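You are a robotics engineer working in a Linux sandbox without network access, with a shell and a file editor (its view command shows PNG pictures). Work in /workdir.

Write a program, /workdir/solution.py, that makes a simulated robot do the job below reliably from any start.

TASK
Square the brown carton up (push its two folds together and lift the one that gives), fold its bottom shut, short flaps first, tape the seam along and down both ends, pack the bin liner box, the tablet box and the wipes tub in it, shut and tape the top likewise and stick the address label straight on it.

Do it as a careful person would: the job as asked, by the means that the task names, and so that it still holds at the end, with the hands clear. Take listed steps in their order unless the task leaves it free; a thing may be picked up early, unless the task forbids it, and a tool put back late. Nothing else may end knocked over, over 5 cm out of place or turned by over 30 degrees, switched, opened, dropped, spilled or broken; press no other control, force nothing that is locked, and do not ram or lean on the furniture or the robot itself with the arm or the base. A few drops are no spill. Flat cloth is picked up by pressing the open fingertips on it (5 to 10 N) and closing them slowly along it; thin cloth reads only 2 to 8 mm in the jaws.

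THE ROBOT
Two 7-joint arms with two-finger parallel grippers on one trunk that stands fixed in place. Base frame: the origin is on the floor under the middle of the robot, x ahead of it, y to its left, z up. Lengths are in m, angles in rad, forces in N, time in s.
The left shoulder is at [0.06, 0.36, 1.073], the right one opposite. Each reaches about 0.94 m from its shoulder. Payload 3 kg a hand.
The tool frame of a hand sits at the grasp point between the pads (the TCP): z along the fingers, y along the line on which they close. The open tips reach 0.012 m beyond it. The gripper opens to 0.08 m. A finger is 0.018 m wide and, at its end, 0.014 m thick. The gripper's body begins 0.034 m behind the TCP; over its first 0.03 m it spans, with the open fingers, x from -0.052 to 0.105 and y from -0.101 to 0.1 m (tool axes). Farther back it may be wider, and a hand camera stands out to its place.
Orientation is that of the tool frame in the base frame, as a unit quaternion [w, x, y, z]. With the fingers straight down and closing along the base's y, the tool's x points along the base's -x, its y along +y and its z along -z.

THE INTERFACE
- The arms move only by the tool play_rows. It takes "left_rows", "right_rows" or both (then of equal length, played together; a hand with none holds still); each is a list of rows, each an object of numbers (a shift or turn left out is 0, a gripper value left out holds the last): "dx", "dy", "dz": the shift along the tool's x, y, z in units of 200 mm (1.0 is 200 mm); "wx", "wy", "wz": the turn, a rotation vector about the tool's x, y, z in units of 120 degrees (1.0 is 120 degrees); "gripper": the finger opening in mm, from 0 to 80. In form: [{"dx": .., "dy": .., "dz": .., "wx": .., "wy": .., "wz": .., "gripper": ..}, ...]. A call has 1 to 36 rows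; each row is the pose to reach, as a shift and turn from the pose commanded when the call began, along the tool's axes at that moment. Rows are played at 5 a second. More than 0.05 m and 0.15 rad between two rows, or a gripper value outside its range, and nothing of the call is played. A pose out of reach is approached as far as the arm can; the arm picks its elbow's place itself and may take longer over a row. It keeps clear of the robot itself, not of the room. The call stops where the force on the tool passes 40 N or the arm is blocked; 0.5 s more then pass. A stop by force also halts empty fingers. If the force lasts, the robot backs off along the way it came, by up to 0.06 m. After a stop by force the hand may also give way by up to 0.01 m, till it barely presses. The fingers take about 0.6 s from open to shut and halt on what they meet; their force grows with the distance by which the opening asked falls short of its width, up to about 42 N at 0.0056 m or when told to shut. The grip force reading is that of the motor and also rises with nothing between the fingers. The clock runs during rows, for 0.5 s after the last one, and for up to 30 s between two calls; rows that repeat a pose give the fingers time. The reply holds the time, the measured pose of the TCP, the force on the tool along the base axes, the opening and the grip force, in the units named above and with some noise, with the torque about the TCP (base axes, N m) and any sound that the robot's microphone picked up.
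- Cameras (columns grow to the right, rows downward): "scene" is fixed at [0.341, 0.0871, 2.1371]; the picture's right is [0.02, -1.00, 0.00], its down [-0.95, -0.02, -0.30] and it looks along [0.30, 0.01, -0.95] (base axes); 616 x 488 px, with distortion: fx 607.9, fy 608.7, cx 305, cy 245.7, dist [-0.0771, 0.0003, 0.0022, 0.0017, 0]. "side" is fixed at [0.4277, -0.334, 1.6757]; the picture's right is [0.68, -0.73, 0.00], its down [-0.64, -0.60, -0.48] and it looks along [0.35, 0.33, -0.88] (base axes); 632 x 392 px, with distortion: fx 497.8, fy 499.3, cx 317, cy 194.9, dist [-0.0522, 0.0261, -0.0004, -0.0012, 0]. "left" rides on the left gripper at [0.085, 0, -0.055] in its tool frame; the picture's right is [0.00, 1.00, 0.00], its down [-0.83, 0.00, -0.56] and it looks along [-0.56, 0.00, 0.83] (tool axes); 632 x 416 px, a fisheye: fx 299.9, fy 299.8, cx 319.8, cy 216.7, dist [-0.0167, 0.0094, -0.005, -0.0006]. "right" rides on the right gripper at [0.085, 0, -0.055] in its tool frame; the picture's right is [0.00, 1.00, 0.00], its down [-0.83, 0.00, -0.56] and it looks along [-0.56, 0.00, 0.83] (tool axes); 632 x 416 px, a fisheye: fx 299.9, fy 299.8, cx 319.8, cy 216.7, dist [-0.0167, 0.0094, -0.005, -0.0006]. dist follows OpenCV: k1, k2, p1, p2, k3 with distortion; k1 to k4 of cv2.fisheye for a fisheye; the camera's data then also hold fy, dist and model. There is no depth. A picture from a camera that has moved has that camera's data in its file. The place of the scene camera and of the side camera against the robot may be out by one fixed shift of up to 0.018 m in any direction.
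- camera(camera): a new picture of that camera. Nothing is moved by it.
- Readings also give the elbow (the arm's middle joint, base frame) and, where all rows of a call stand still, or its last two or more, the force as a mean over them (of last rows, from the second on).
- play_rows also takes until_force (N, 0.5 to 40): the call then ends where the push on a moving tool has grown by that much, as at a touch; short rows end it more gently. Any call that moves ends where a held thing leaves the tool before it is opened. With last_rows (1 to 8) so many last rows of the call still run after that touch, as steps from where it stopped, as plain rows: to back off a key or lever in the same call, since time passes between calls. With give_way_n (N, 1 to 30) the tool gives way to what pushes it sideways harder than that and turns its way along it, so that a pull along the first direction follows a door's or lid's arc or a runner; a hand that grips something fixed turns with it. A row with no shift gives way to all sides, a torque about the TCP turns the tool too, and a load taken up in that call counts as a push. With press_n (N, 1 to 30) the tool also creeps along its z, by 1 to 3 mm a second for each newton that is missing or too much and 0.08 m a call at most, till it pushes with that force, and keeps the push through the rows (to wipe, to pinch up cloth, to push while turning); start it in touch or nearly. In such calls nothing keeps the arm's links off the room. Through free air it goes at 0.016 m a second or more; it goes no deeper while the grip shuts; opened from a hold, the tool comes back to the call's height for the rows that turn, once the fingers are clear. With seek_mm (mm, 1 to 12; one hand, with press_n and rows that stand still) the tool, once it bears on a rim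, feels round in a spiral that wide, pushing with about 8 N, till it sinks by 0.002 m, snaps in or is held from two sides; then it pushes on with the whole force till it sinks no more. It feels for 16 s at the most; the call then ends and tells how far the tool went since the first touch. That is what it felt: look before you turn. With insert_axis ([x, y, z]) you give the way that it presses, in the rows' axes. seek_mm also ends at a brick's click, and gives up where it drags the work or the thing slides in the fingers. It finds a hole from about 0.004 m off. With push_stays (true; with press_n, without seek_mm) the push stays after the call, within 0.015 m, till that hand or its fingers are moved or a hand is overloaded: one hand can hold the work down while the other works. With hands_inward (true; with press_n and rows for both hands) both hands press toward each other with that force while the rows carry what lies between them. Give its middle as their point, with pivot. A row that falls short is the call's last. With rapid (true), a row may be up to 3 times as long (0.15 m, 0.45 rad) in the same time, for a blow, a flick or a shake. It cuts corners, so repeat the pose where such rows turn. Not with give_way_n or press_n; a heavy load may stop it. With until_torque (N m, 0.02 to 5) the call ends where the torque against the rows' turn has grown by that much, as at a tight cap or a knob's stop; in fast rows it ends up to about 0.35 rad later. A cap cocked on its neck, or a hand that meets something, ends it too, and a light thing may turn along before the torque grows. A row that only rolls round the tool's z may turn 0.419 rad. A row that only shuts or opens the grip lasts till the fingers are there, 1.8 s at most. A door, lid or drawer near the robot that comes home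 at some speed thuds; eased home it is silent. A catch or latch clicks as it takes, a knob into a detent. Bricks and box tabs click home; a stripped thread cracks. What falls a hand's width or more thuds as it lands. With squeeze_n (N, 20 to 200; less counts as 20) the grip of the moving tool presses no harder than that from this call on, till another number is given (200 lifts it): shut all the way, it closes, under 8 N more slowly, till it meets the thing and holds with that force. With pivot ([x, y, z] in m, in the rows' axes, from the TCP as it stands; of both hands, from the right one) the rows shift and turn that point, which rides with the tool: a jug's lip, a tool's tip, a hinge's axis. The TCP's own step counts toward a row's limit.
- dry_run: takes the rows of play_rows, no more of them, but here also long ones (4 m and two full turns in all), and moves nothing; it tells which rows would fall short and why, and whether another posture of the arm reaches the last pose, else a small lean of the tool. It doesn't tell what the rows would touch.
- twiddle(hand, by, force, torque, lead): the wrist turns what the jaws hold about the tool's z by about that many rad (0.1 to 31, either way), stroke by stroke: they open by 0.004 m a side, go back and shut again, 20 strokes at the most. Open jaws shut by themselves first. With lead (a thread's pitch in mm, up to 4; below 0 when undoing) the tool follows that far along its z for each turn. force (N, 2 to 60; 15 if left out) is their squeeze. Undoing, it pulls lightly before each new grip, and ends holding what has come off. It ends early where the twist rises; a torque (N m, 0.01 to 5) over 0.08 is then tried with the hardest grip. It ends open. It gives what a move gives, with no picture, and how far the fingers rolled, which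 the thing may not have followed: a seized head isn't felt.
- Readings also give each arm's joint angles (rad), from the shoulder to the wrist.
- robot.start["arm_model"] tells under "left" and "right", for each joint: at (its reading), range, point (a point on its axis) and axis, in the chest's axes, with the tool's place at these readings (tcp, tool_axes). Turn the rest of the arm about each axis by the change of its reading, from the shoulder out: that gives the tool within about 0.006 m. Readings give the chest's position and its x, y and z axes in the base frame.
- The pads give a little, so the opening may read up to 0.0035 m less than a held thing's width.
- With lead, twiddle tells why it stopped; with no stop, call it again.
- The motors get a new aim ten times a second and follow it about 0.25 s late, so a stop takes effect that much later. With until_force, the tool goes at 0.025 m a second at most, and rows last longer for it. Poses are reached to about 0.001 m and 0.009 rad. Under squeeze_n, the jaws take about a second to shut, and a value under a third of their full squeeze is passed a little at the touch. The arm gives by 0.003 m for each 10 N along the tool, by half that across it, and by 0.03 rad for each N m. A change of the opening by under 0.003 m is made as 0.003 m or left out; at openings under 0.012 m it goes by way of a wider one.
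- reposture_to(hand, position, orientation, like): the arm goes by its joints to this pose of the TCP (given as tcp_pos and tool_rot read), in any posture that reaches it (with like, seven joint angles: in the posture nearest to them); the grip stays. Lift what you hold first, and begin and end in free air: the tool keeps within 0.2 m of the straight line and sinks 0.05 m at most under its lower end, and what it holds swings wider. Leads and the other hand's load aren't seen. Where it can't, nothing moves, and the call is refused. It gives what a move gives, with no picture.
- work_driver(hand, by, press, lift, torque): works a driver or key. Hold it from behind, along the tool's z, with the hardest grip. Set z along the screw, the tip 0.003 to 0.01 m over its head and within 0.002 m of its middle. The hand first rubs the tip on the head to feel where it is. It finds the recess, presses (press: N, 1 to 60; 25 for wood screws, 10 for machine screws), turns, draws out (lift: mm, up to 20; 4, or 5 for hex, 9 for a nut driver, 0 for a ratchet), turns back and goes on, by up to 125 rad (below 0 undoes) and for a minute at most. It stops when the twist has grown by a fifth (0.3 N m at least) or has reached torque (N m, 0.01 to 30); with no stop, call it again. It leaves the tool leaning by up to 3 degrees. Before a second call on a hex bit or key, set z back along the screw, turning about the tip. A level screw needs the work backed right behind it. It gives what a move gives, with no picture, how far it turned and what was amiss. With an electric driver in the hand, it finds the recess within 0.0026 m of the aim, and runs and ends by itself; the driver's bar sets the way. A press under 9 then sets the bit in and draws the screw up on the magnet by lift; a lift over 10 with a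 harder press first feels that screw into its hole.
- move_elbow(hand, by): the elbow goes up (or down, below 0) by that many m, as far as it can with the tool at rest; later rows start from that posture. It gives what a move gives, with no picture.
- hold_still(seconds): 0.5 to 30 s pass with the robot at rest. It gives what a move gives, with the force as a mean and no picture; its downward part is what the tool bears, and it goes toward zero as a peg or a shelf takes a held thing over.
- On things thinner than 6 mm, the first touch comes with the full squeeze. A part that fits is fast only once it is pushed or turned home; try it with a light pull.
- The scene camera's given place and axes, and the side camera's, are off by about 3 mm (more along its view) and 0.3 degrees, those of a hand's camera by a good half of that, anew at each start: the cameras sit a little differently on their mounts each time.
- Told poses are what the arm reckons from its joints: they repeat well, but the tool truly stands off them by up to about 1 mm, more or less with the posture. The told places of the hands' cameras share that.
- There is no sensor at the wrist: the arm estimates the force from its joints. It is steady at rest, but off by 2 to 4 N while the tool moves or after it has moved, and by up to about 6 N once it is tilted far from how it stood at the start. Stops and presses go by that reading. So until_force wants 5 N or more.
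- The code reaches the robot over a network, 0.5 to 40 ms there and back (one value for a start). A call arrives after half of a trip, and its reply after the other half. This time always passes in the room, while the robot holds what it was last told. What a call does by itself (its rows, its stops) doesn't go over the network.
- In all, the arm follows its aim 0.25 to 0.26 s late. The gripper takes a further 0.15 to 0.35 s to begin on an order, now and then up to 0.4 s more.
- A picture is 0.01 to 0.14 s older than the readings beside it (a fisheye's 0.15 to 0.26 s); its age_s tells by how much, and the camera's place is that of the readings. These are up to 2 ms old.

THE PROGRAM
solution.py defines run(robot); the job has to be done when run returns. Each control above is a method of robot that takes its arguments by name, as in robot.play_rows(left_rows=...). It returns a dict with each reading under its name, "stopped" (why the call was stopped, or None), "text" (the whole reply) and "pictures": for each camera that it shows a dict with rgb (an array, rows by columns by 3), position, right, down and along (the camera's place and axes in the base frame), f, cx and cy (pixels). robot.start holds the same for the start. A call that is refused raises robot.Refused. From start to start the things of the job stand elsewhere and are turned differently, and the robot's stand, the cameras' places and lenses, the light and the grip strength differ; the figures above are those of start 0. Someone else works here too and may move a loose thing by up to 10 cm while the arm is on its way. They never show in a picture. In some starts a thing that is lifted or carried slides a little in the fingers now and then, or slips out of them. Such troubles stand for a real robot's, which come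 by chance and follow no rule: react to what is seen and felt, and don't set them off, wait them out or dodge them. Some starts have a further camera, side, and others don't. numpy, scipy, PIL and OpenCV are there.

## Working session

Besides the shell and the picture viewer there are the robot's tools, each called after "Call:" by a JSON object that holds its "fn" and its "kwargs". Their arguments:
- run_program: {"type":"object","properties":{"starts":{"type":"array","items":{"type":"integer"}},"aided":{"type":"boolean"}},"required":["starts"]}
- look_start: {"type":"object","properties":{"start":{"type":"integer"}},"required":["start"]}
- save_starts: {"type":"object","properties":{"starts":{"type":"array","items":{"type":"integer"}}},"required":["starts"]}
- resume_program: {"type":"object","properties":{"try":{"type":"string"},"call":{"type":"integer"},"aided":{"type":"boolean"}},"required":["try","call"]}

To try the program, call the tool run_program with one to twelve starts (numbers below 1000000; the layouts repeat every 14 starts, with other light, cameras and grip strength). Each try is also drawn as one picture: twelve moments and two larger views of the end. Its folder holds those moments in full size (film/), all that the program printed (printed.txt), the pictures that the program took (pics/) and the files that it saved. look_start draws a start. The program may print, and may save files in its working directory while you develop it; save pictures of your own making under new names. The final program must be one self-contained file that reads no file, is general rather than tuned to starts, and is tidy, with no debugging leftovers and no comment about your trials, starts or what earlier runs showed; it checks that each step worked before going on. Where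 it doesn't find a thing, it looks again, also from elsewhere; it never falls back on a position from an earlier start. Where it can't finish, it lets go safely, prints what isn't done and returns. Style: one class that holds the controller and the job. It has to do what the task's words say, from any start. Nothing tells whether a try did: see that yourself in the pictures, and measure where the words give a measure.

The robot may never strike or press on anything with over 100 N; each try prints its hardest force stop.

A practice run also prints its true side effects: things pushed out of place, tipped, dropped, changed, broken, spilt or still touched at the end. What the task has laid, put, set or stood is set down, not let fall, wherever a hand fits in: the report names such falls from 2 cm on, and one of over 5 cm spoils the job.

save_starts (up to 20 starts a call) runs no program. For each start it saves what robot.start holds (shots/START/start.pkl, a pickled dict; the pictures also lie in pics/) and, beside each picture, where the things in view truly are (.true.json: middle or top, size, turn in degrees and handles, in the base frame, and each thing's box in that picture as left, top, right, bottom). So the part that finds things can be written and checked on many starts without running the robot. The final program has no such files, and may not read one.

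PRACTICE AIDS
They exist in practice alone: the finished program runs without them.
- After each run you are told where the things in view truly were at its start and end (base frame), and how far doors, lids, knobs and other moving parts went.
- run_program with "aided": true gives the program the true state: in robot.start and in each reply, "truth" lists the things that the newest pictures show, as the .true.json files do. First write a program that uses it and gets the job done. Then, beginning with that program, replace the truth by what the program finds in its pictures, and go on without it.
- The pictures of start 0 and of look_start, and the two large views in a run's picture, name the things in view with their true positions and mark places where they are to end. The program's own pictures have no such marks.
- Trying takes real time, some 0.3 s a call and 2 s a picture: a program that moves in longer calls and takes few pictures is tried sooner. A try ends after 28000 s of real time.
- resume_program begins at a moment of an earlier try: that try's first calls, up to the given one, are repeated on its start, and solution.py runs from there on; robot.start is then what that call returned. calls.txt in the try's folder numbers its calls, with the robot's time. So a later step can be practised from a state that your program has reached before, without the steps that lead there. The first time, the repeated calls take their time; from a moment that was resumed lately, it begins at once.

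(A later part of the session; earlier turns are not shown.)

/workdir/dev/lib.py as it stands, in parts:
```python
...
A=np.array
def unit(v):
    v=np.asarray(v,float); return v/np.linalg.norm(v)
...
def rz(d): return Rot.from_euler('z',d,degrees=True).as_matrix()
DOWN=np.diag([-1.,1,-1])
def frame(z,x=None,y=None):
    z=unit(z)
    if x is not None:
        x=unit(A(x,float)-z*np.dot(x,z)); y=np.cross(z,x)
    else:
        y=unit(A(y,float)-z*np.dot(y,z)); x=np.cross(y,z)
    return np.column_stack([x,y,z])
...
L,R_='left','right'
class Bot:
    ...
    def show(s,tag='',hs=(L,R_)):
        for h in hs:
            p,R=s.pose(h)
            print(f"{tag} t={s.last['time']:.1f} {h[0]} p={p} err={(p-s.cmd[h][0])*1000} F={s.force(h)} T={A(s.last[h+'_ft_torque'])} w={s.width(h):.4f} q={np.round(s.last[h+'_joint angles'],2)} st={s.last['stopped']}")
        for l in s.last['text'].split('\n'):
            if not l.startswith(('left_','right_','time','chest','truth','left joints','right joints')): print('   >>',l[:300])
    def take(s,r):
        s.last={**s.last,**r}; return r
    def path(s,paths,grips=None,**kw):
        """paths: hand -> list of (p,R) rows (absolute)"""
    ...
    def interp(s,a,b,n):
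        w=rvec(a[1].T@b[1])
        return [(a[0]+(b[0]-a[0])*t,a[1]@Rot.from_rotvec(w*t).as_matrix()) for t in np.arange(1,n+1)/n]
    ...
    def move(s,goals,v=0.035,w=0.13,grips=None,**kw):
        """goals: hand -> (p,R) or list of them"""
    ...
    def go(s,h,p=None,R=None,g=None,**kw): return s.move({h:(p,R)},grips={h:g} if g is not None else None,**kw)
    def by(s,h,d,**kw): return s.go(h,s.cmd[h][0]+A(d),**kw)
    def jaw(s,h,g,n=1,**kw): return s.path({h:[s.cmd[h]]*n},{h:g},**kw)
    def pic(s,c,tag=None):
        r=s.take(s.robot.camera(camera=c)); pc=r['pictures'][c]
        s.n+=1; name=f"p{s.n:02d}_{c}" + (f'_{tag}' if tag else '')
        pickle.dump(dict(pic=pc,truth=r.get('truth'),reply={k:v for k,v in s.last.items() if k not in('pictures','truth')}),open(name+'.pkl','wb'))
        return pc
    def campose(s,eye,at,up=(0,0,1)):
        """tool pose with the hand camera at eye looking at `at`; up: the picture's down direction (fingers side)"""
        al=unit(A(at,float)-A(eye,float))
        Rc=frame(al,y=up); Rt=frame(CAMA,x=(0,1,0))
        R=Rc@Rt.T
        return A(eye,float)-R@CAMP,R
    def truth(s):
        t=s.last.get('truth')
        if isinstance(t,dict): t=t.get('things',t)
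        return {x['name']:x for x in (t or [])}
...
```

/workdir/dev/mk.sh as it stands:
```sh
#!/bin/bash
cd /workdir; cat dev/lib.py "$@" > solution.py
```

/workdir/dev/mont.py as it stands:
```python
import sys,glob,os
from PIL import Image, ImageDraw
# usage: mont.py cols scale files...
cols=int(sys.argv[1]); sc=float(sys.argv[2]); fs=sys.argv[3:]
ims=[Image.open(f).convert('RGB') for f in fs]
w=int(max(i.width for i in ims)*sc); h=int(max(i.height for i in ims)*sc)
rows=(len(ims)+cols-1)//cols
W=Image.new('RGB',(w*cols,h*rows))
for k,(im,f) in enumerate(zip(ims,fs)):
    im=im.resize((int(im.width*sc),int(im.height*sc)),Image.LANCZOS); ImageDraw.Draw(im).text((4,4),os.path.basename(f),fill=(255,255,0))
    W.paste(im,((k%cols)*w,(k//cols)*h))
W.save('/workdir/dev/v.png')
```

View /workdir/dev/v.png

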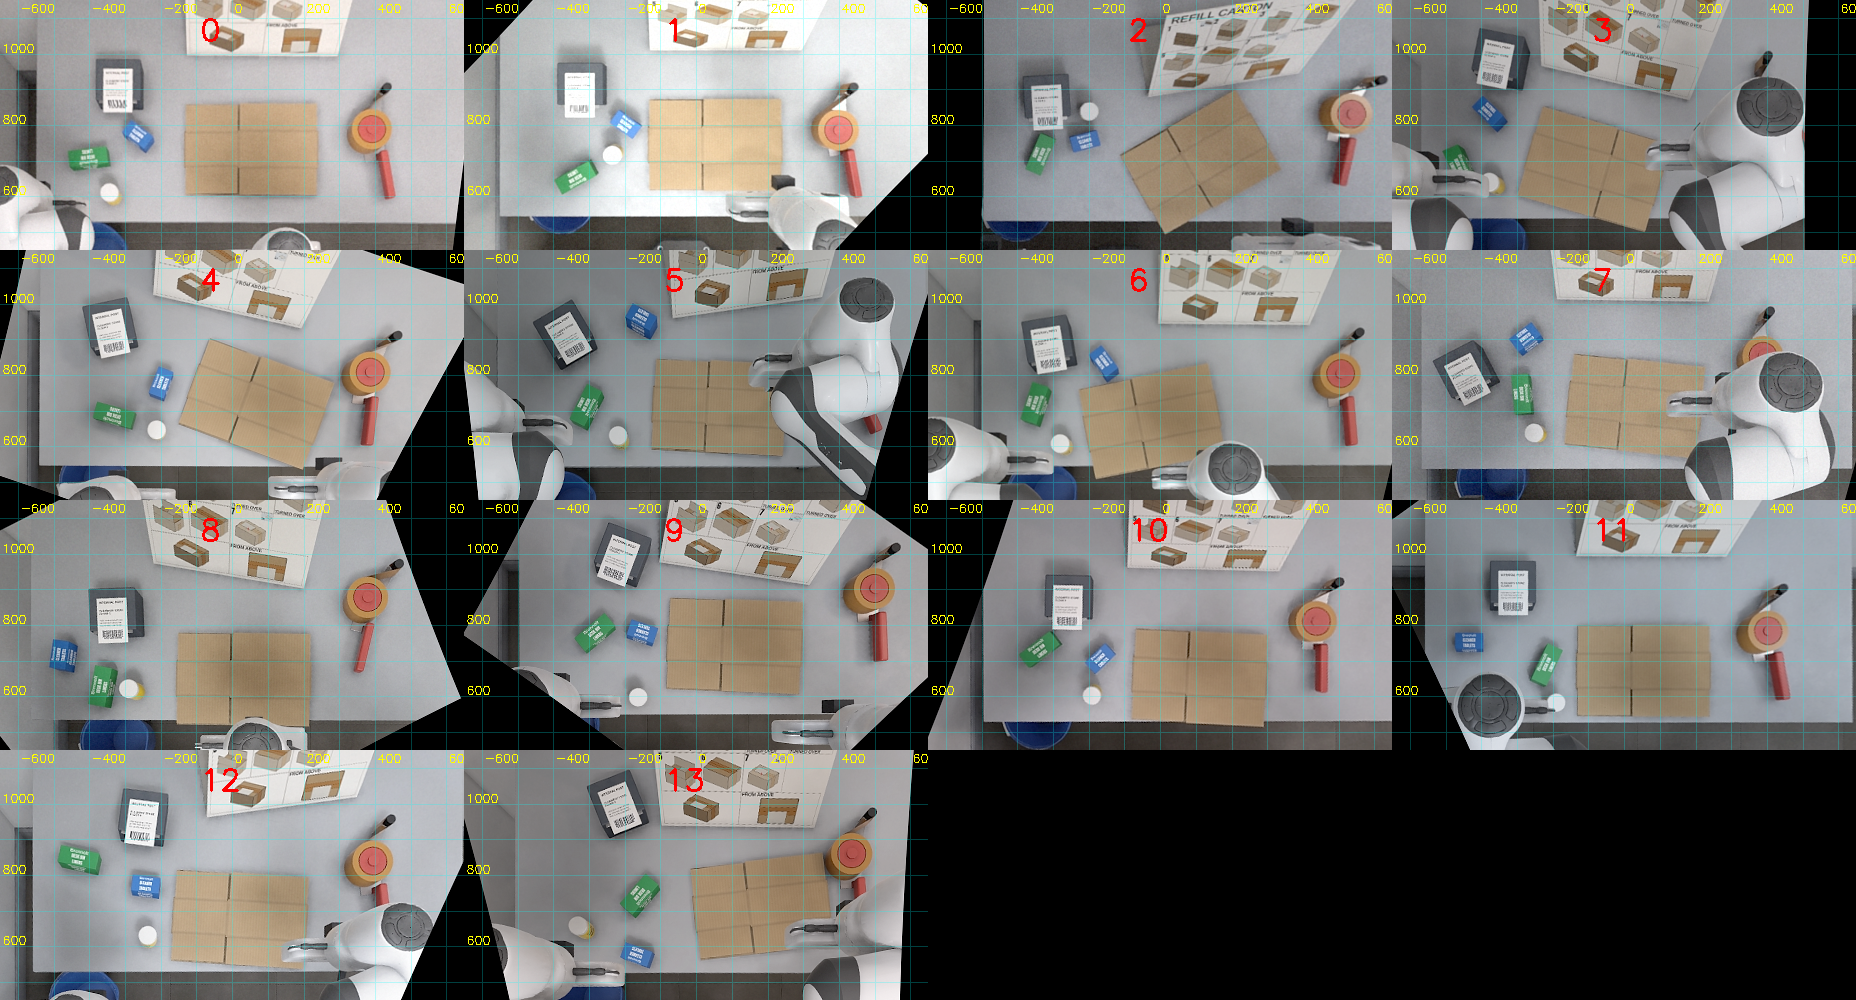

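```bash
cd /workdir; cat >> dev/lib.py <<'E'
def state(b,tag='',cams=('scene',)):
    T={}
    for c in cams:
        b.pic(c,tag); T.update(b.truth())
    o=tag+': '
    c=T.get('brown carton')
    if c: o+=f"front {c['centre']} yaw {c['yaw']} tilt {c['tilt']} "
    c=T.get('brown carton inside')
    if c: o+=f"in {c['top']} {c['yaw']} "
    for k in ('left wall','right wall','back wall','left bottom','right bottom','front bottom','back bottom','left top','right top','front top','back top'):
        for n,t in T.items():
            if k in n: o+=f"{k.split()[0][0]}{k.split()[1][0].upper()}={t.get('now')} "
    print(o); return T
TZ=0.75
def drag(b,h,a,R0,c,R1,f=5):
    b.go(h,[a[0],a[1],0.85],R0,g=80); b.go(h,[a[0],a[1],TZ+0.03],v=0.02)
    b.by(h,[0,0,-0.02],until_force=6,v=0.003); b.show('touch',[h])
    z=b.cmd[h][0][2]
    b.go(h,[c[0],c[1],z],R1,v=0.015,w=0.08,press_n=f); b.show('drag',[h]); b.by(h,[0,0,0.08])
E
cat > dev/e1.py <<'E'
def run(robot):
    b=Bot(robot)
    drag(b,R_,[0.74,-0.05],DOWN,[0.66,-0.10],DOWN)
    b.go(R_,[0.55,-0.35,1.0]); T=state(b,'dragged')
    c=A(T['brown carton']['centre']); print(c)
    yl=c[1]+0.11; yr=c[1]-0.26; x=c[0]
    # left: camera inward, tilt 45
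    RL=frame([0,-1,-1],x=[0,-1,1]); RR=frame([0,np.sin(0.35),-np.cos(0.35)],x=[0,1,0])
    b.move({L:([x,yl+0.03,0.9],RL),R_:([x,yr-0.03,0.9],RR)},grips={L:0,R_:0}); b.show('over')
    b.move({L:([x,yl+0.025,TZ+0.0165],RL),R_:([x,yr-0.025,TZ+0.016],RR)},v=0.02); b.show('down')
    b.pic(R_,'pre'); b.pic('side')
    b.move({L:([x,yl+0.012,TZ+0.0165],RL),R_:([x,yr-0.005,TZ+0.016],RR)},v=0.003,until_force=8); b.show('push')
    b.pic(R_,'push'); state(b,'push')
E
dev/mk.sh dev/e1.py
```

```text
(no output)
```

Call:
{"fn": "run_program", "kwargs": {"starts": [0], "aided": true}}

```text
start 0: the program ran to its end; ended at 19 s after 14 calls; force stops 1, the hardest at 40 N; side effects: none; picture: runs/005_start0/film.png
truly, at the start (base frame, m): brown carton middle [0.74, 0.025, 0.752], turned -90.0 degrees; bin liner box middle [0.708, 0.396, 0.772], turned 97.0 degrees; brown carton inside top [0.695, 0.025, 0.828], turned -90.0 degrees; tablet box middle [0.768, 0.261, 0.775], turned -127.0 degrees; wipes tub middle [0.607, 0.333, 0.785], turned 42.0 degrees; address label middle [0.875, 0.31, 0.825], turned -90.0 degrees; brown carton back bottom flap middle [0.651, -0.125, 0.761], turned to 0.0 degrees (shut 90.0, open 0.0); brown carton front bottom flap middle [0.651, 0.025, 0.752], turned to 0.0 degrees (shut 90.0, open 0.0); brown carton left bottom flap middle [0.655, 0.06, 0.758], turned to 0.0 degrees (shut 90.0, open 0.0)
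truly, at the end (base frame, m): brown carton middle [0.668, -0.015, 0.752], turned -90.0 degrees; bin liner box middle [0.708, 0.396, 0.772], turned 97.0 degrees; brown carton inside top [0.624, -0.015, 0.829], turned -90.0 degrees; tablet box middle [0.768, 0.261, 0.775], turned -127.0 degrees; wipes tub middle [0.607, 0.333, 0.785], turned 42.0 degrees; address label middle [0.875, 0.31, 0.825], turned -90.0 degrees; brown carton left wall middle [0.668, 0.02, 0.759], turned to 2.0 degrees (shut 90.0, open 0.0); brown carton left bottom flap middle [0.584, 0.021, 0.759], turned to 0.0 degrees (shut 90.0, open 0.0); brown carton left top flap middle [0.753, 0.02, 0.759], turned to 0.0 degrees (shut 90.0, open 0.0); brown carton back wall middle [0.667, -0.165, 0.761], turned to 178.0 degrees (shut 90.0, open 0.0); red tape gun middle [0.751, -0.39, 0.779], turned 9.0 degrees; brown carton front bottom flap middle [0.579, -0.014, 0.752], turned to 0.1 degrees (shut 90.0, open 0.0); brown carton front top flap middle [0.757, -0.015, 0.752], turned to 0.0 degrees (shut 90.0, open 0.0); brown carton back top flap middle [0.756, -0.165, 0.761], turned to 0.0 degrees (shut 90.0, open 0.0); brown carton back bottom flap middle [0.578, -0.164, 0.761], turned to 0.0 degrees (shut 90.0, open 0.0); label feeder middle [0.901, 0.31, 0.787], turned -90.0 degrees
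truly, parts that move: brown carton back bottom flap turns from 90 (shut) to 0 (open) degrees: 0 at the start, 0 to 0 on the way, 0 at the end; brown carton front bottom flap turns from 90 (shut) to 0 (open) degrees: 0 at the start, 0 to 0.1 on the way, 0.1 at the end; brown carton left bottom flap turns from 90 (shut) to 0 (open) degrees: 0 at the start, 0 to 0 on the way, 0 at the end; brown carton back wall turns from 90 (shut) to 0 (open) degrees: 178 at the start, 178 to 178 on the way, 178 at the end; brown carton left wall turns from 90 (shut) to 0 (open) degrees: 2 at the start, 2 to 2 on the way, 2 at the end; brown carton back top flap turns from 90 (shut) to 0 (open) degrees: 0 at the start, 0 to 0 on the way, 0 at the end; brown carton front top flap turns from 90 (shut) to 0 (open) degrees: 0 at the start, 0 to 0 on the way, 0 at the end; brown carton left top flap turns from 90 (shut) to 0 (open) degrees: 0 at the start, 0 to 0 on the way, 0 at the end
ommanded pose now lies on the row's line, as far along as the tool got
drag t=7.6 r p=[ 0.661  -0.0991  0.7747] err=[0. 0. 0.] F=[1.3 0.9 5.2] T=[-0.08  0.05  0.04] w=0.0800 q=[ 0.37  0.76  0.04  1.77 -0.05  0.62  0.44] st=None
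dragged: front [0.668, -0.02, 0.752] yaw -90.0 tilt 0 in [0.623, -0.02, 0.828] -90.0 bW=178.0 lB=0.0 fB=0.1 bB=0.0 bT=0.0 
[ 0.668 -0.02   0.752]
over t=14.4 l p=[0.6679 0.1197 0.8996] err=[-0.1 -0.3 -0.4] F=[-0.8  1.7  0.7] T=[-0.04  0.11  0.11] w=0.0000 q=[0.02 0.53 0.25 1.89 0.97 0.8  1.06] st=None
over t=14.4 r p=[ 0.6669 -0.3114  0.8957] err=[-1.1 -1.4 -4.3] F=[-0.5  0.2  0.6] T=[-0.1  -0.14  0.05] w=0.0000 q=[ 0.1   0.42 -0.1   1.97  0.55  0.83  1.2 ] st=None
down t=16.4 l p=[0.6694 0.1149 0.7804] err=[0. 0. 0.] F=[ 0.  -0.3  0.2] T=[0.16 0.02 0.09] w=0.0000 q=[0.02 0.79 0.27 1.8  1.03 0.69 0.9 ] st=stopped in row 7 (right hand): the force on the tool passed its limit at 40 N (the readings are from after the stop); the commanded pose is now the measured one
down t=16.4 r p=[ 0.6671 -0.3063  0.7768] err=[0. 0. 0.] F=[0.  1.  0.1] T=[-0.05 -0.16  0.1 ] w=0.0025 q=[ 0.07  0.67 -0.03  1.93  0.65  0.64  1.07] st=stopped in row 7 (right hand): the force on the tool passed its limit at 40 N (the readings are from after the stop); the commanded pose is now the measured one
   >> stops so far: 1, the hardest at 40 N
   >> stopped in row 7 (right hand): the force on the tool passed its limit at 40 N (the readings are from after the stop); the commanded pose is now the measured one
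push t=18.8 l p=[0.668  0.1019 0.7685] err=[0. 0. 0.] F=[-0.9  1.6  1.9] T=[0.09 0.17 0.  ] w=0.0000 q=[0.04 0.83 0.28 1.77 1.04 0.66 0.9 ] st=stopped in row 8 (left hand): the force on the tool changed by as much as was asked; the commanded pose now lies on the row's line, as far along as the tool got
push t=18.8 r p=[ 0.667  -0.2872  0.7665] err=[0. 0. 0.] F=[-0.3 -1.7  0.5] T=[ 0.22 -0.14  0.14] w=0.0000 q=[ 0.09  0.69 -0.02  1.92  0.66  0.62  1.09] st=stopped in row 8 (left hand): the force on the tool changed by as much as was asked; the commanded pose now lies on the row's line, as far along as the tool got
   >> stops so far: 1, the hardest at 40 N
   >> stopped in row 8 (left hand): the force on the tool changed by as much as was asked; the commanded pose now lies on the row's line, as far along as the tool got
push: front [0.668, -0.015, 0.752] yaw -90.0 tilt 0 in [0.624, -0.015, 0.829] -90.0 lW=2.0 bW=178.0 lB=0.0 fB=0.1 bB=0.0 lT=0.0 fT=0.0 bT=0.0
```

```bash
cd /workdir/runs/005_start0/pics; python3 /workdir/dev/mont.py 2 1.3 $(ls *.png | grep -v ^000 | sed -n '2,12p'); cat ../calls.txt
```

```text
1 3.0 s play_rows
2 4.3 s play_rows
3 5.7 s play_rows
4 7.6 s play_rows
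5 8.7 s play_rows
6 11.0 s play_rows
7 11.1 s camera
8 14.4 s play_rows
9 16.4 s play_rows
10 16.4 s camera
11 16.5 s camera
12 18.8 s play_rows
13 18.8 s camera
14 18.8 s camera
```

View /workdir/dev/v.png

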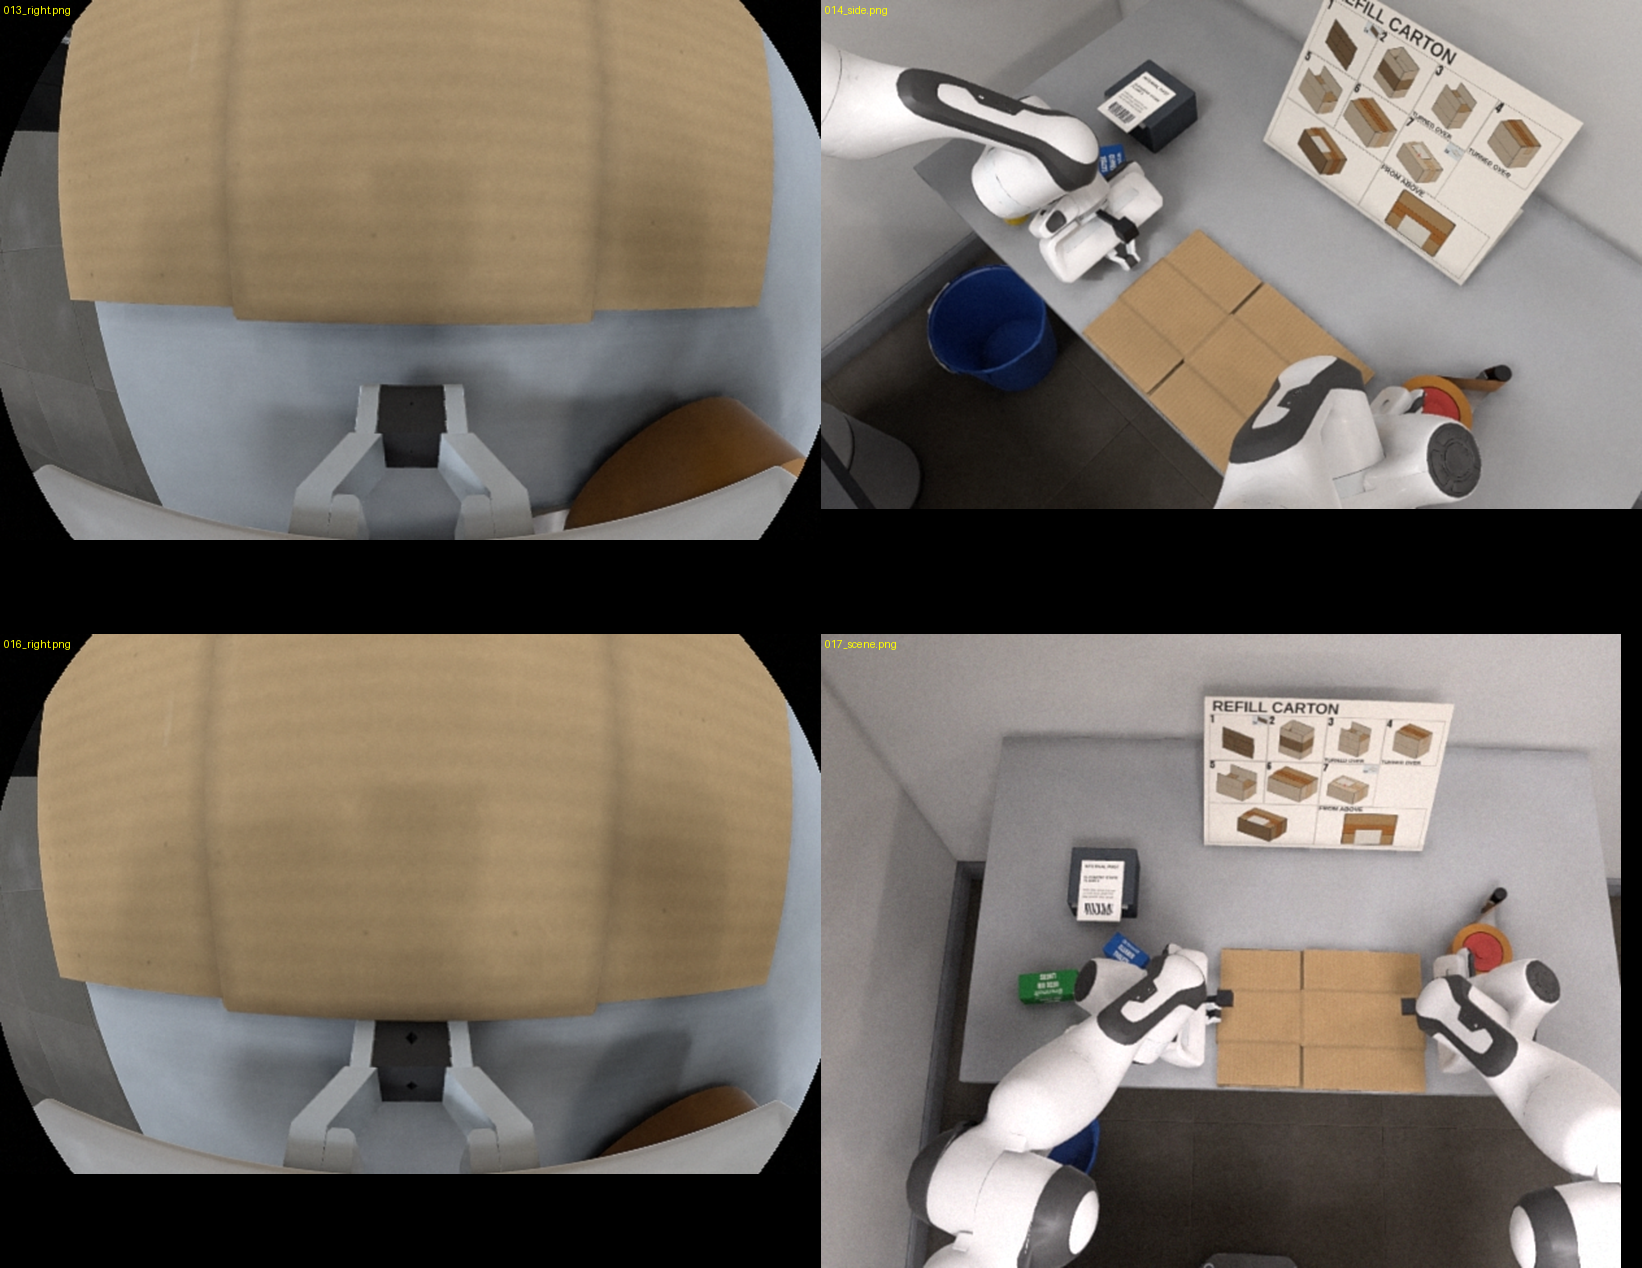

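```bash
cd /workdir; cat > dev/e1.py <<'E'
def run(robot):
    b=Bot(robot)
    p0,RR=b.cmd[R_]; l0,RL=b.cmd[L]
    def at(a):
        t=np.radians(a); t0=np.radians(2)
        pr=p0+[0,0.15*(np.cos(t0)-np.cos(t))+0.002,0.15*(np.sin(t)-np.sin(t0))]
        pr[2]-=np.interp(a,[20,60],[0,0.015]); pr[1]-=np.interp(a,[20,60,90],[0,0.008,0.003])
        pl=l0+[0,np.interp(a,[45,90],[0,0.008]),0]
        return (pl,RL),(pr,RR)
    a0=2
    for a1 in (15,45,70,90):
        ps=[at(a) for a in np.linspace(a0,a1,8)]
        b.path({L:[p[0] for p in ps],R_:[p[1] for p in ps]}); b.show(f'a{a1}'); state(b,f'a{a1}'); a0=a1
    b.pic('side')
    b.move({R_:(b.cmd[R_][0]+[0,-0.1,0.03],None),L:(b.cmd[L][0]+[0,0.02,0.1],None)}); state(b,'rel')
    b.robot.hold_still(seconds=10); state(b,'rel10',('scene','side'))
E
dev/mk.sh dev/e1.py
```

```text
(no output)
```

Call:
{"fn": "resume_program", "kwargs": {"try": "005_start0", "call": 12, "aided": true}}

```text
start 0: the program ran to its end; ended at 39 s after 14 calls; force stops 1, the hardest at 40 N; side effects: none; picture: runs/006_start0/film.png
truly, at the start (base frame, m): brown carton middle [0.74, 0.025, 0.752], turned -90.0 degrees; bin liner box middle [0.708, 0.396, 0.772], turned 97.0 degrees; brown carton inside top [0.695, 0.025, 0.828], turned -90.0 degrees; tablet box middle [0.768, 0.261, 0.775], turned -127.0 degrees; wipes tub middle [0.607, 0.333, 0.785], turned 42.0 degrees; address label middle [0.875, 0.31, 0.825], turned -90.0 degrees; brown carton back bottom flap middle [0.651, -0.125, 0.761], turned to 0.0 degrees (shut 90.0, open 0.0); brown carton front bottom flap middle [0.651, 0.025, 0.752], turned to 0.0 degrees (shut 90.0, open 0.0); brown carton left bottom flap middle [0.655, 0.06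, 0.758], turned to 0.0 degrees (shut 90.0, open 0.0)
truly, at the end (base frame, m): brown carton middle [0.665, 0.022, 0.752], turned -90.0 degrees; bin liner box middle [0.708, 0.396, 0.772], turned 97.0 degrees; brown carton inside top [0.621, 0.022, 0.828], turned -90.0 degrees; tablet box middle [0.768, 0.261, 0.775], turned -127.0 degrees; wipes tub middle [0.607, 0.333, 0.785], turned 42.0 degrees; address label middle [0.875, 0.31, 0.825], turned -90.0 degrees; brown carton left wall middle [0.665, 0.066, 0.79], turned to 27.4 degrees (shut 90.0, open 0.0); brown carton left top flap middle [0.75, 0.066, 0.79], turned to 0.0 degrees (shut 90.0, open 0.0); brown carton left bottom flap middle [0.581, 0.067, 0.79], turned to 0.0 degrees (shut 90.0, open 0.0); brown carton back wall middle [0.665, -0.111, 0.825], turned to 152.6 degrees (shut 90.0, open 0.0); brown carton front top flap middle [0.754, 0.022, 0.752], turned to 0.2 degrees (shut 90.0, open 0.0); brown carton front bottom flap middle [0.576, 0.023, 0.752], turned to 0.1 degrees (shut 90.0, open 0.0); brown carton back top flap middle [0.754, -0.111, 0.825], turned to 0.0 degrees (shut 90.0, open 0.0); brown carton right bottom flap middle [0.58, -0.155, 0.787], turned to -0.0 degrees (shut 90.0, open 0.0); brown carton back bottom flap middle [0.576, -0.111, 0.825], turned to 0.0 degrees (shut 90.0, open 0.0); red tape gun middle [0.751, -0.39, 0.779], turned 9.0 degrees
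truly, parts that move: brown carton back bottom flap turns from 90 (shut) to 0 (open) degrees: 0 at the start, 0 to 0 on the way, 0 at the end; brown carton front bottom flap turns from 90 (shut) to 0 (open) degrees: 0 at the start, 0 to 0.1 on the way, 0.1 at the end; brown carton left bottom flap turns from 90 (shut) to 0 (open) degrees: 0 at the start, 0 to 0 on the way, 0 at the end; brown carton back wall turns from 90 (shut) to 0 (open) degrees: 178 at the start, 95 to 178 on the way, 152.6 at the end; brown carton left wall turns from 90 (shut) to 0 (open) degrees: 2 at the start, 2 to 85 on the way, 27.4 at the end; brown carton back top flap turns from 90 (shut) to 0 (open) degrees: 0 at the start, 0 to 0 on the way, 0 at the end; brown carton front top flap turns from 90 (shut) to 0 (open) degrees: 0 at the start, 0 to 0.2 on the way, 0.2 at the end; brown carton left top flap turns from 90 (shut) to 0 (open) degrees: 0 at the start, 0 to 0 on the way, 0 at the end
a15 t=20.9 l p=[0.6684 0.1039 0.7682] err=[ 0.3  1.9 -0.1] F=[-1.1  5.3  2. ] T=[ 0.12  0.16 -0.01] w=0.0000 q=[0.04 0.82 0.28 1.78 1.04 0.66 0.9 ] st=None
a15 t=20.9 r p=[ 0.6677 -0.2819  0.8005] err=[ 0.5    -1.7198  0.6121] F=[-1.3 -5.2 -0.8] T=[ 0.03 -0.22  0.03] w=0.0000 q=[ 0.11  0.62 -0.04  1.94  0.64  0.66  1.14] st=None
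   >> stops so far: 1, the hardest at 40 N
a15: front [0.668, -0.011, 0.762] yaw -90.0 tilt 5 in [0.624, -0.004, 0.838] -90.0 lW=2.0 bW=178.0 lB=0.0 fB=0.1 bB=0.0 lT=0.0 fT=0.0 bT=0.0 
a45 t=23.1 l p=[0.6686 0.1048 0.7692] err=[0.5 2.8 0.9] F=[-0.4  7.4  2.2] T=[-0.1   0.03  0.01] w=0.0000 q=[0.04 0.82 0.27 1.78 1.04 0.66 0.9 ] st=None
a45 t=23.1 r p=[ 0.6672 -0.2482  0.8593] err=[ 0.     -1.8426  1.5439] F=[-0.9 -5.1  1. ] T=[ 0.07 -0.27  0.07] w=0.0000 q=[ 0.18  0.5  -0.05  1.96  0.58  0.72  1.25] st=None
   >> stops so far: 1, the hardest at 40 N
a45: front [0.668, -0.012, 0.752] yaw -91.0 tilt 0 in [0.624, -0.011, 0.828] -91.0 lW=40.5 bW=139.5 lB=0.0 rB=-0.0 fB=0.1 bB=0.0 lT=0.0 fT=0.0 bT=0.0 
a70 t=25.2 l p=[0.6689 0.1108 0.7706] err=[0.8    4.3556 2.3   ] F=[-2.5  7.8  6.3] T=[ 0.13 -0.21  0.01] w=0.0000 q=[0.03 0.82 0.27 1.78 1.04 0.67 0.89] st=None
a70 t=25.2 r p=[ 0.6688 -0.1981  0.8964] err=[ 1.6    -5.1723  9.381 ] F=[ -1.6 -11.   15.2] T=[ 0.19 -0.12  0.23] w=0.0000 q=[ 0.24  0.45 -0.05  1.94  0.55  0.75  1.37] st=None
   >> stops so far: 1, the hardest at 40 N
a70: front [0.669, -0.011, 0.752] yaw -90.0 tilt 0 in [0.624, -0.011, 0.828] -90.0 lW=64.3 bW=115.8 lB=0.0 rB=-0.0 fB=0.1 bB=0.0 lT=0.0 rT=-0.0 fT=0.1 bT=0.0 
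a90 t=27.4 l p=[0.6698 0.1185 0.7706] err=[1.7 8.5 2.3] F=[-2.3 16.2  3.7] T=[-1.58 -0.13 -0.15] w=0.0000 q=[-0.02  0.83  0.29  1.78  1.07  0.7   0.84] st=None
a90 t=27.4 r p=[ 0.67   -0.1464  0.9116] err=[ 2.8    -8.1086 15.5349] F=[ -7.7 -18.2  25. ] T=[ 0.22 -0.04  0.07] w=0.0002 q=[ 0.31  0.46 -0.03  1.9   0.53  0.75  1.47] st=None
   >> stops so far: 1, the hardest at 40 N
a90: front [0.669, -0.011, 0.752] yaw -90.0 tilt 0 in [0.625, -0.011, 0.829] -90.0 lW=85.0 bW=95.1 lB=0.0 rB=-0.0 fB=0.1 bB=0.0 lT=0.0 rT=-0.0 fT=0.2 bT=0.0 
rel: front [0.665, 0.022, 0.752] yaw -90.0 tilt 0 in [0.621, 0.022, 0.828] -90.0 lW=27.4 bW=152.6 lB=0.0 rB=-0.0 fB=0.1 bB=0.0 lT=0.0 fT=0.2 bT=0.0 
rel10: front [0.665, 0.022, 0.752] yaw -90.0 tilt 0 in [0.621, 0.022, 0.828] -90.0 lW=27.4 bW=152.6 lB=0.0 rB=-0.0 fB=0.1 bB=0.0 lT=0.0 fT=0.2 bT=0.0
```

```bash
cd /workdir/runs/006_start0/pics; python3 /workdir/dev/mont.py 4 0.75 $(ls *.png | grep -v ^000 | sed -n '1,12p'); cat ../calls.txt | tail -16
```

```text
11 16.5 s camera
12 18.8 s play_rows
13 20.9 s play_rows
14 20.9 s camera
15 23.1 s play_rows
16 23.1 s camera
17 25.2 s play_rows
18 25.3 s camera
19 27.4 s play_rows
20 27.4 s camera
21 27.5 s camera
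22 28.6 s play_rows
23 28.6 s camera
24 39.1 s hold_still
25 39.2 s camera
26 39.2 s camera
```

View /workdir/dev/v.png

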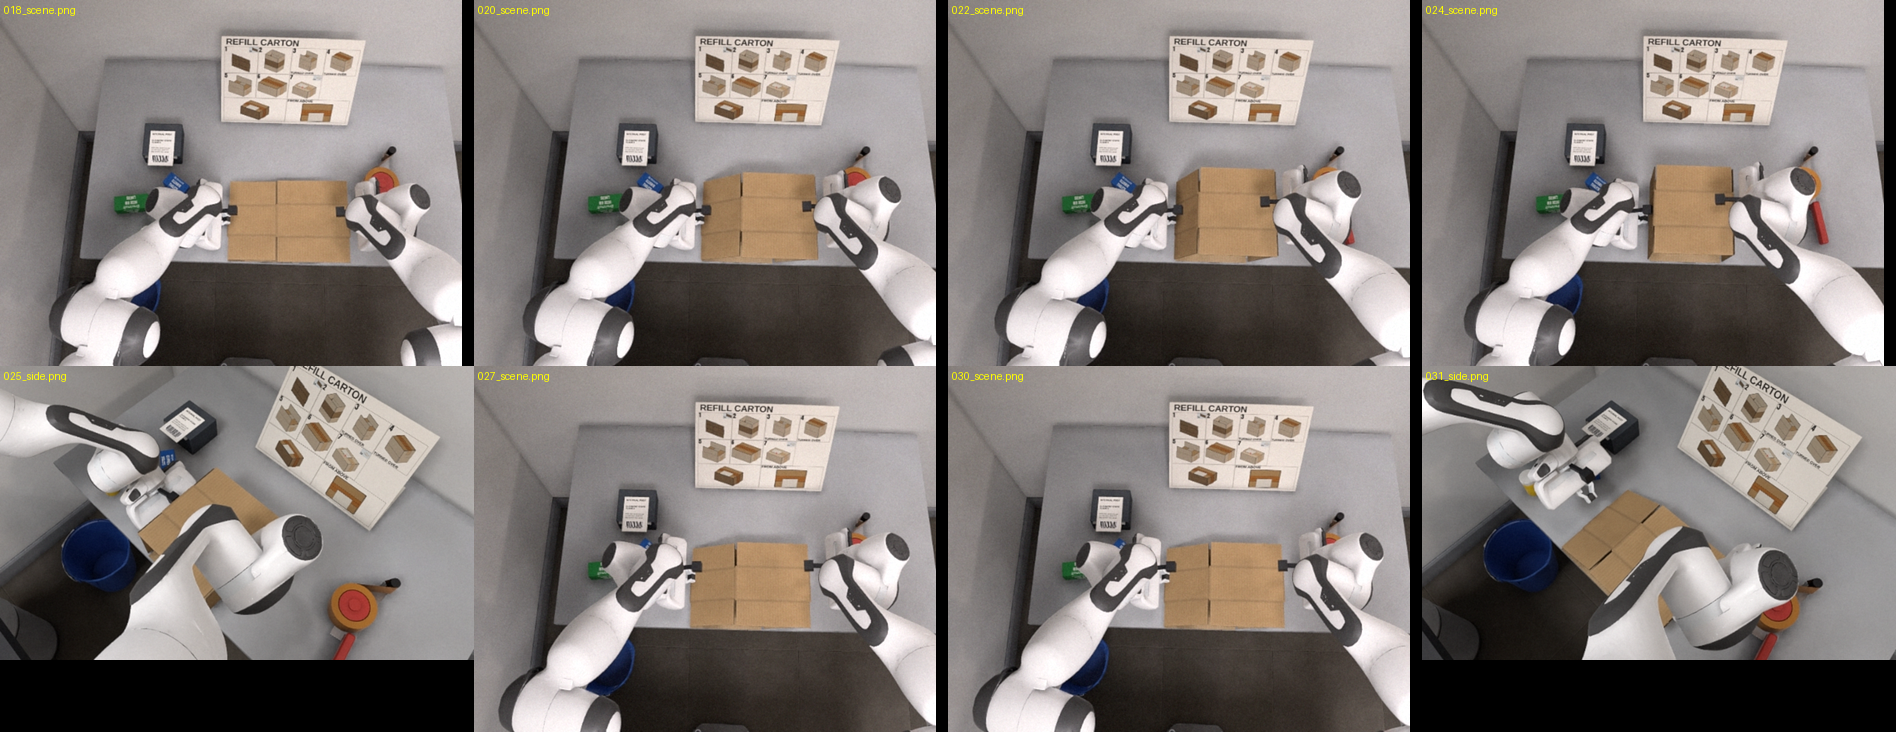

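```bash
cd /workdir; cat >> dev/lib.py <<'E'
GU=0.035
ROLLER=A([-(0.229-GU),-0.034,0])   # in tool frame
def gunpose(roller,s,lean):
    """roller centre, travel direction s (horizontal), lean in degrees (handle toward travel)"""
    s=unit(s); up=A([0,0,1.]); t=np.radians(lean)
    x=up*np.cos(t)+s*np.sin(t); y=-(s*np.cos(t)-up*np.sin(t)); R=np.column_stack([x,y,np.cross(x,y)])
    return A(roller)-R@ROLLER,R
def getgun(b,hp,yaw):
    R=rz(yaw)@DOWN; hp=A(hp)+rz(yaw)@[GU,0,0]
    b.go(R_,hp+[0,0,0.12],R,g=60); b.go(R_,hp+[0,0,0.001],v=0.02); b.jaw(R_,0); b.show('gripgun',[R_]); b.by(R_,[0,0,0.2],v=0.025)
E
cat > dev/e1.py <<'E'
def run(robot):
    b=Bot(robot)
    getgun(b,[0.66,-0.419,0.779],10)
    s=A([-1,0,0.]); y=-0.3
    b.go(R_,[0.6,-0.35,1.1],rz(-90)@DOWN); b.show('a',[R_])
    b.go(R_,*gunpose([0.68,y,0.80],s,10)); b.show('hang',[R_]); b.pic(R_,'hang')
    b.go(L,*b.campose([0.55,y+0.22,0.86],[0.6,y,0.79],(0,0,1))); b.show('look',[L]); b.pic(L,'hang')
    b.take(robot.hold_still(seconds=1)); b.show('still',[R_])
    b.go(R_,*gunpose([0.68,y,0.755],s,10),v=0.004,until_force=8); b.show('touch',[R_]); b.pic(L,'touch')
    for k in range(4):
        b.by(R_,s*0.02,v=0.005); b.show('roll',[R_])
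    b.pic(L,'roll'); b.pic(R_,'roll')
    b.by(R_,[0,0,0.01],v=0.005); b.show('up',[R_])
    for k in range(2):
        b.by(R_,s*0.02,v=0.005); b.show('pull',[R_])
    b.pic(L,'pull')
E
dev/mk.sh dev/e1.py
```

```text
(no output)
```

Call:
{"fn": "run_program", "kwargs": {"starts": [0], "aided": true}}

```text
start 0: the program ran to its end; ended at 34 s after 22 calls; force stops 0; side effects: parcel gun is still touched; picture: runs/007_start0/film.png
truly, at the start (base frame, m): brown carton middle [0.74, 0.025, 0.752], turned -90.0 degrees; bin liner box middle [0.708, 0.396, 0.772], turned 97.0 degrees; brown carton inside top [0.695, 0.025, 0.828], turned -90.0 degrees; tablet box middle [0.768, 0.261, 0.775], turned -127.0 degrees; wipes tub middle [0.607, 0.333, 0.785], turned 42.0 degrees; address label middle [0.875, 0.31, 0.825], turned -90.0 degrees; brown carton back bottom flap middle [0.651, -0.125, 0.761], turned to 0.0 degrees (shut 90.0, open 0.0); brown carton front bottom flap middle [0.651, 0.025, 0.752], turned to 0.0 degrees (shut 90.0, open 0.0); brown carton left bottom flap middle [0.655, 0.06, 0.758], turned to 0.0 degrees (shut 90.0, open 0.0)
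truly, at the end (base frame, m): bin liner box middle [0.708, 0.396, 0.772], turned 97.0 degrees; brown carton inside top [0.695, 0.025, 0.828], turned -90.0 degrees; tablet box middle [0.768, 0.261, 0.775], turned -127.0 degrees; wipes tub middle [0.607, 0.333, 0.785], turned 42.0 degrees; address label middle [0.875, 0.31, 0.825], turned -90.0 degrees; red tape gun middle [0.586, -0.299, 0.92], turned 2.0 degrees; brown carton right bottom flap middle [0.655, -0.16, 0.754], turned to -0.0 degrees (shut 90.0, open 0.0); brown carton back bottom flap middle [0.651, -0.125, 0.761], turned to 0.0 degrees (shut 90.0, open 0.0); brown carton back wall middle [0.74, -0.125, 0.761], turned to 178.0 degrees (shut 90.0, open 0.0); brown carton front bottom flap middle [0.651, 0.025, 0.752], turned to 0.0 degrees (shut 90.0, open 0.0); brown carton left bottom flap middle [0.655, 0.06, 0.758], turned to 0.0 degrees (shut 90.0, open 0.0); brown carton right top flap middle [0.825, -0.16, 0.754], turned to -0.0 degrees (shut 90.0, open 0.0); brown carton back top flap middle [0.829, -0.125, 0.761], turned to 0.0 degrees (shut 90.0, open 0.0); brown carton left wall middle [0.74, 0.06, 0.758], turned to 2.0 degrees (shut 90.0, open 0.0); brown carton front top flap middle [0.829, 0.025, 0.752], turned to 0.0 degrees (shut 90.0, open 0.0); brown carton left top flap middle [0.825, 0.06, 0.758], turned to 0.0 degrees (shut 90.0, open 0.0)
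truly, parts that move: brown carton back bottom flap turns from 90 (shut) to 0 (open) degrees: 0 at the start, 0 to 0 on the way, 0 at the end; brown carton front bottom flap turns from 90 (shut) to 0 (open) degrees: 0 at the start, 0 to 0 on the way, 0 at the end; brown carton left bottom flap turns from 90 (shut) to 0 (open) degrees: 0 at the start, 0 to 0 on the way, 0 at the end; brown carton back wall turns from 90 (shut) to 0 (open) degrees: 178 at the start, 178 to 178 on the way, 178 at the end; brown carton back top flap turns from 90 (shut) to 0 (open) degrees: 0 at the start, 0 to 0 on the way, 0 at the end; brown carton front top flap turns from 90 (shut) to 0 (open) degrees: 0 at the start, 0 to 0 on the way, 0 at the end; brown carton left wall turns from 90 (shut) to 0 (open) degrees: 2 at the start, 2 to 2 on the way, 2 at the end; brown carton right bottom flap turns from 90 (shut) to 0 (open) degrees: -0 at the start, -0 to -0 on the way, -0 at the end
45 -0.4132  0.7798] err=[ 0.0317 -0.2777 -0.2   ] F=[ 0.5 -0.8 -0.6] T=[0.12 0.09 0.01] w=0.0219 q=[ 0.05  0.71 -0.13  1.85  0.16  0.59 -0.36] st=None
a t=12.2 r p=[ 0.5998 -0.3496  1.0996] err=[-0.2  0.4 -0.4] F=[-0.7 -0.9 -4. ] T=[ 0.55 -0.07  0.07] w=0.0219 q=[ 0.29 -0.05 -0.27  2.05 -0.    1.13  1.59] st=None
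hang t=15.5 r p=[ 0.68   -0.3009  0.9965] err=[ 0.2043 -0.9    -0.4567] F=[-3.7 -2.5 -4.9] T=[-0.02  0.01 -0.28] w=0.0219 q=[-0.09  0.64 -0.21  1.74  1.47  1.83  0.57] st=None
look t=19.6 l p=[ 0.5724 -0.1783  0.8693] err=[ 0.0676 -0.0374 -0.4842] F=[-0.1  1.6 -1.1] T=[-0.26  0.01 -0.03] w=0.0800 q=[ 0.34  0.78  0.53  1.78  0.41  0.12 -1.1 ] st=None
still t=21.2 r p=[ 0.6801 -0.3004  0.9972] err=[ 0.3043 -0.4     0.2433] F=[-4.2 -2.4 -4.2] T=[ 0.04 -0.05 -0.21] w=0.0219 q=[-0.09  0.64 -0.21  1.74  1.47  1.83  0.57] st=None
touch t=23.9 r p=[ 0.6804 -0.3001  0.9646] err=[0. 0. 0.] F=[-4.2 -1.3 -4.3] T=[ 0.13 -0.15 -0.19] w=0.0219 q=[-0.1   0.7  -0.19  1.72  1.47  1.82  0.52] st=stopped in row 11 (right hand): the force on the tool changed by as much as was asked; the commanded pose now lies on the row's line, as far along as the tool got
   >> stopped in row 11 (right hand): the force on the tool changed by as much as was asked; the commanded pose now lies on the row's line, as far along as the tool got
roll t=25.5 r p=[ 0.6597 -0.3     0.9647] err=[-0.7  0.1  0.1] F=[-3.5 -0.7 -4.3] T=[ 0.14 -0.23 -0.05] w=0.0219 q=[-0.1   0.65 -0.2   1.8   1.45  1.82  0.49] st=None
roll t=27.0 r p=[ 0.6396 -0.3003  0.9646] err=[-0.8 -0.2  0. ] F=[-4.  -0.9 -3.1] T=[ 0.27 -0.12 -0.17] w=0.0219 q=[-0.1   0.61 -0.2   1.88  1.43  1.82  0.45] st=None
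roll t=28.5 r p=[ 0.62   -0.3011  0.9647] err=[-0.4 -1.   0.1] F=[-3.9 -1.4 -4.7] T=[ 0.08 -0.1  -0.17] w=0.0219 q=[-0.1   0.56 -0.21  1.95  1.41  1.82  0.42] st=None
roll t=30.1 r p=[ 0.5999 -0.3005  0.965 ] err=[-0.5 -0.4  0.4] F=[-4.2 -1.6 -4.2] T=[-0.03 -0.11 -0.28] w=0.0219 q=[-0.1   0.52 -0.22  2.02  1.4   1.82  0.39] st=None
up t=31.3 r p=[ 0.6001 -0.3007  0.974 ] err=[-0.3 -0.6 -0.6] F=[-3.9 -1.9 -4.5] T=[ 0.1  -0.01 -0.31] w=0.0219 q=[-0.1   0.5  -0.22  2.03  1.39  1.82  0.41] st=None
pull t=32.8 r p=[ 0.5801 -0.3008  0.9748] err=[-0.3 -0.7  0.2] F=[-3.2 -1.8 -4.7] T=[ 0.12 -0.07 -0.08] w=0.0219 q=[-0.1   0.46 -0.22  2.1   1.38  1.81  0.38] st=None
pull t=34.3 r p=[ 0.5595 -0.3005  0.9743] err=[-0.9 -0.4 -0.3] F=[-2.7 -1.8 -4.6] T=[ 0.    0.03 -0.13] w=0.0219 q=[-0.1   0.42 -0.23  2.16  1.36  1.81  0.35] st=None
```

```bash
cd /workdir/runs/007_start0/pics; python3 /workdir/dev/mont.py 3 1 $(ls *.png | grep -v ^000 | sed -n '1,12p'); cat ../calls.txt | tail -16
```

```text
7 15.5 s camera
8 19.6 s play_rows
9 19.6 s camera
10 21.2 s hold_still
11 23.9 s play_rows
12 24.0 s camera
13 25.5 s play_rows
14 27.0 s play_rows
15 28.5 s play_rows
16 30.1 s play_rows
17 30.1 s camera
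18 30.1 s camera
19 31.3 s play_rows
20 32.8 s play_rows
21 34.3 s play_rows
22 34.3 s camera
```

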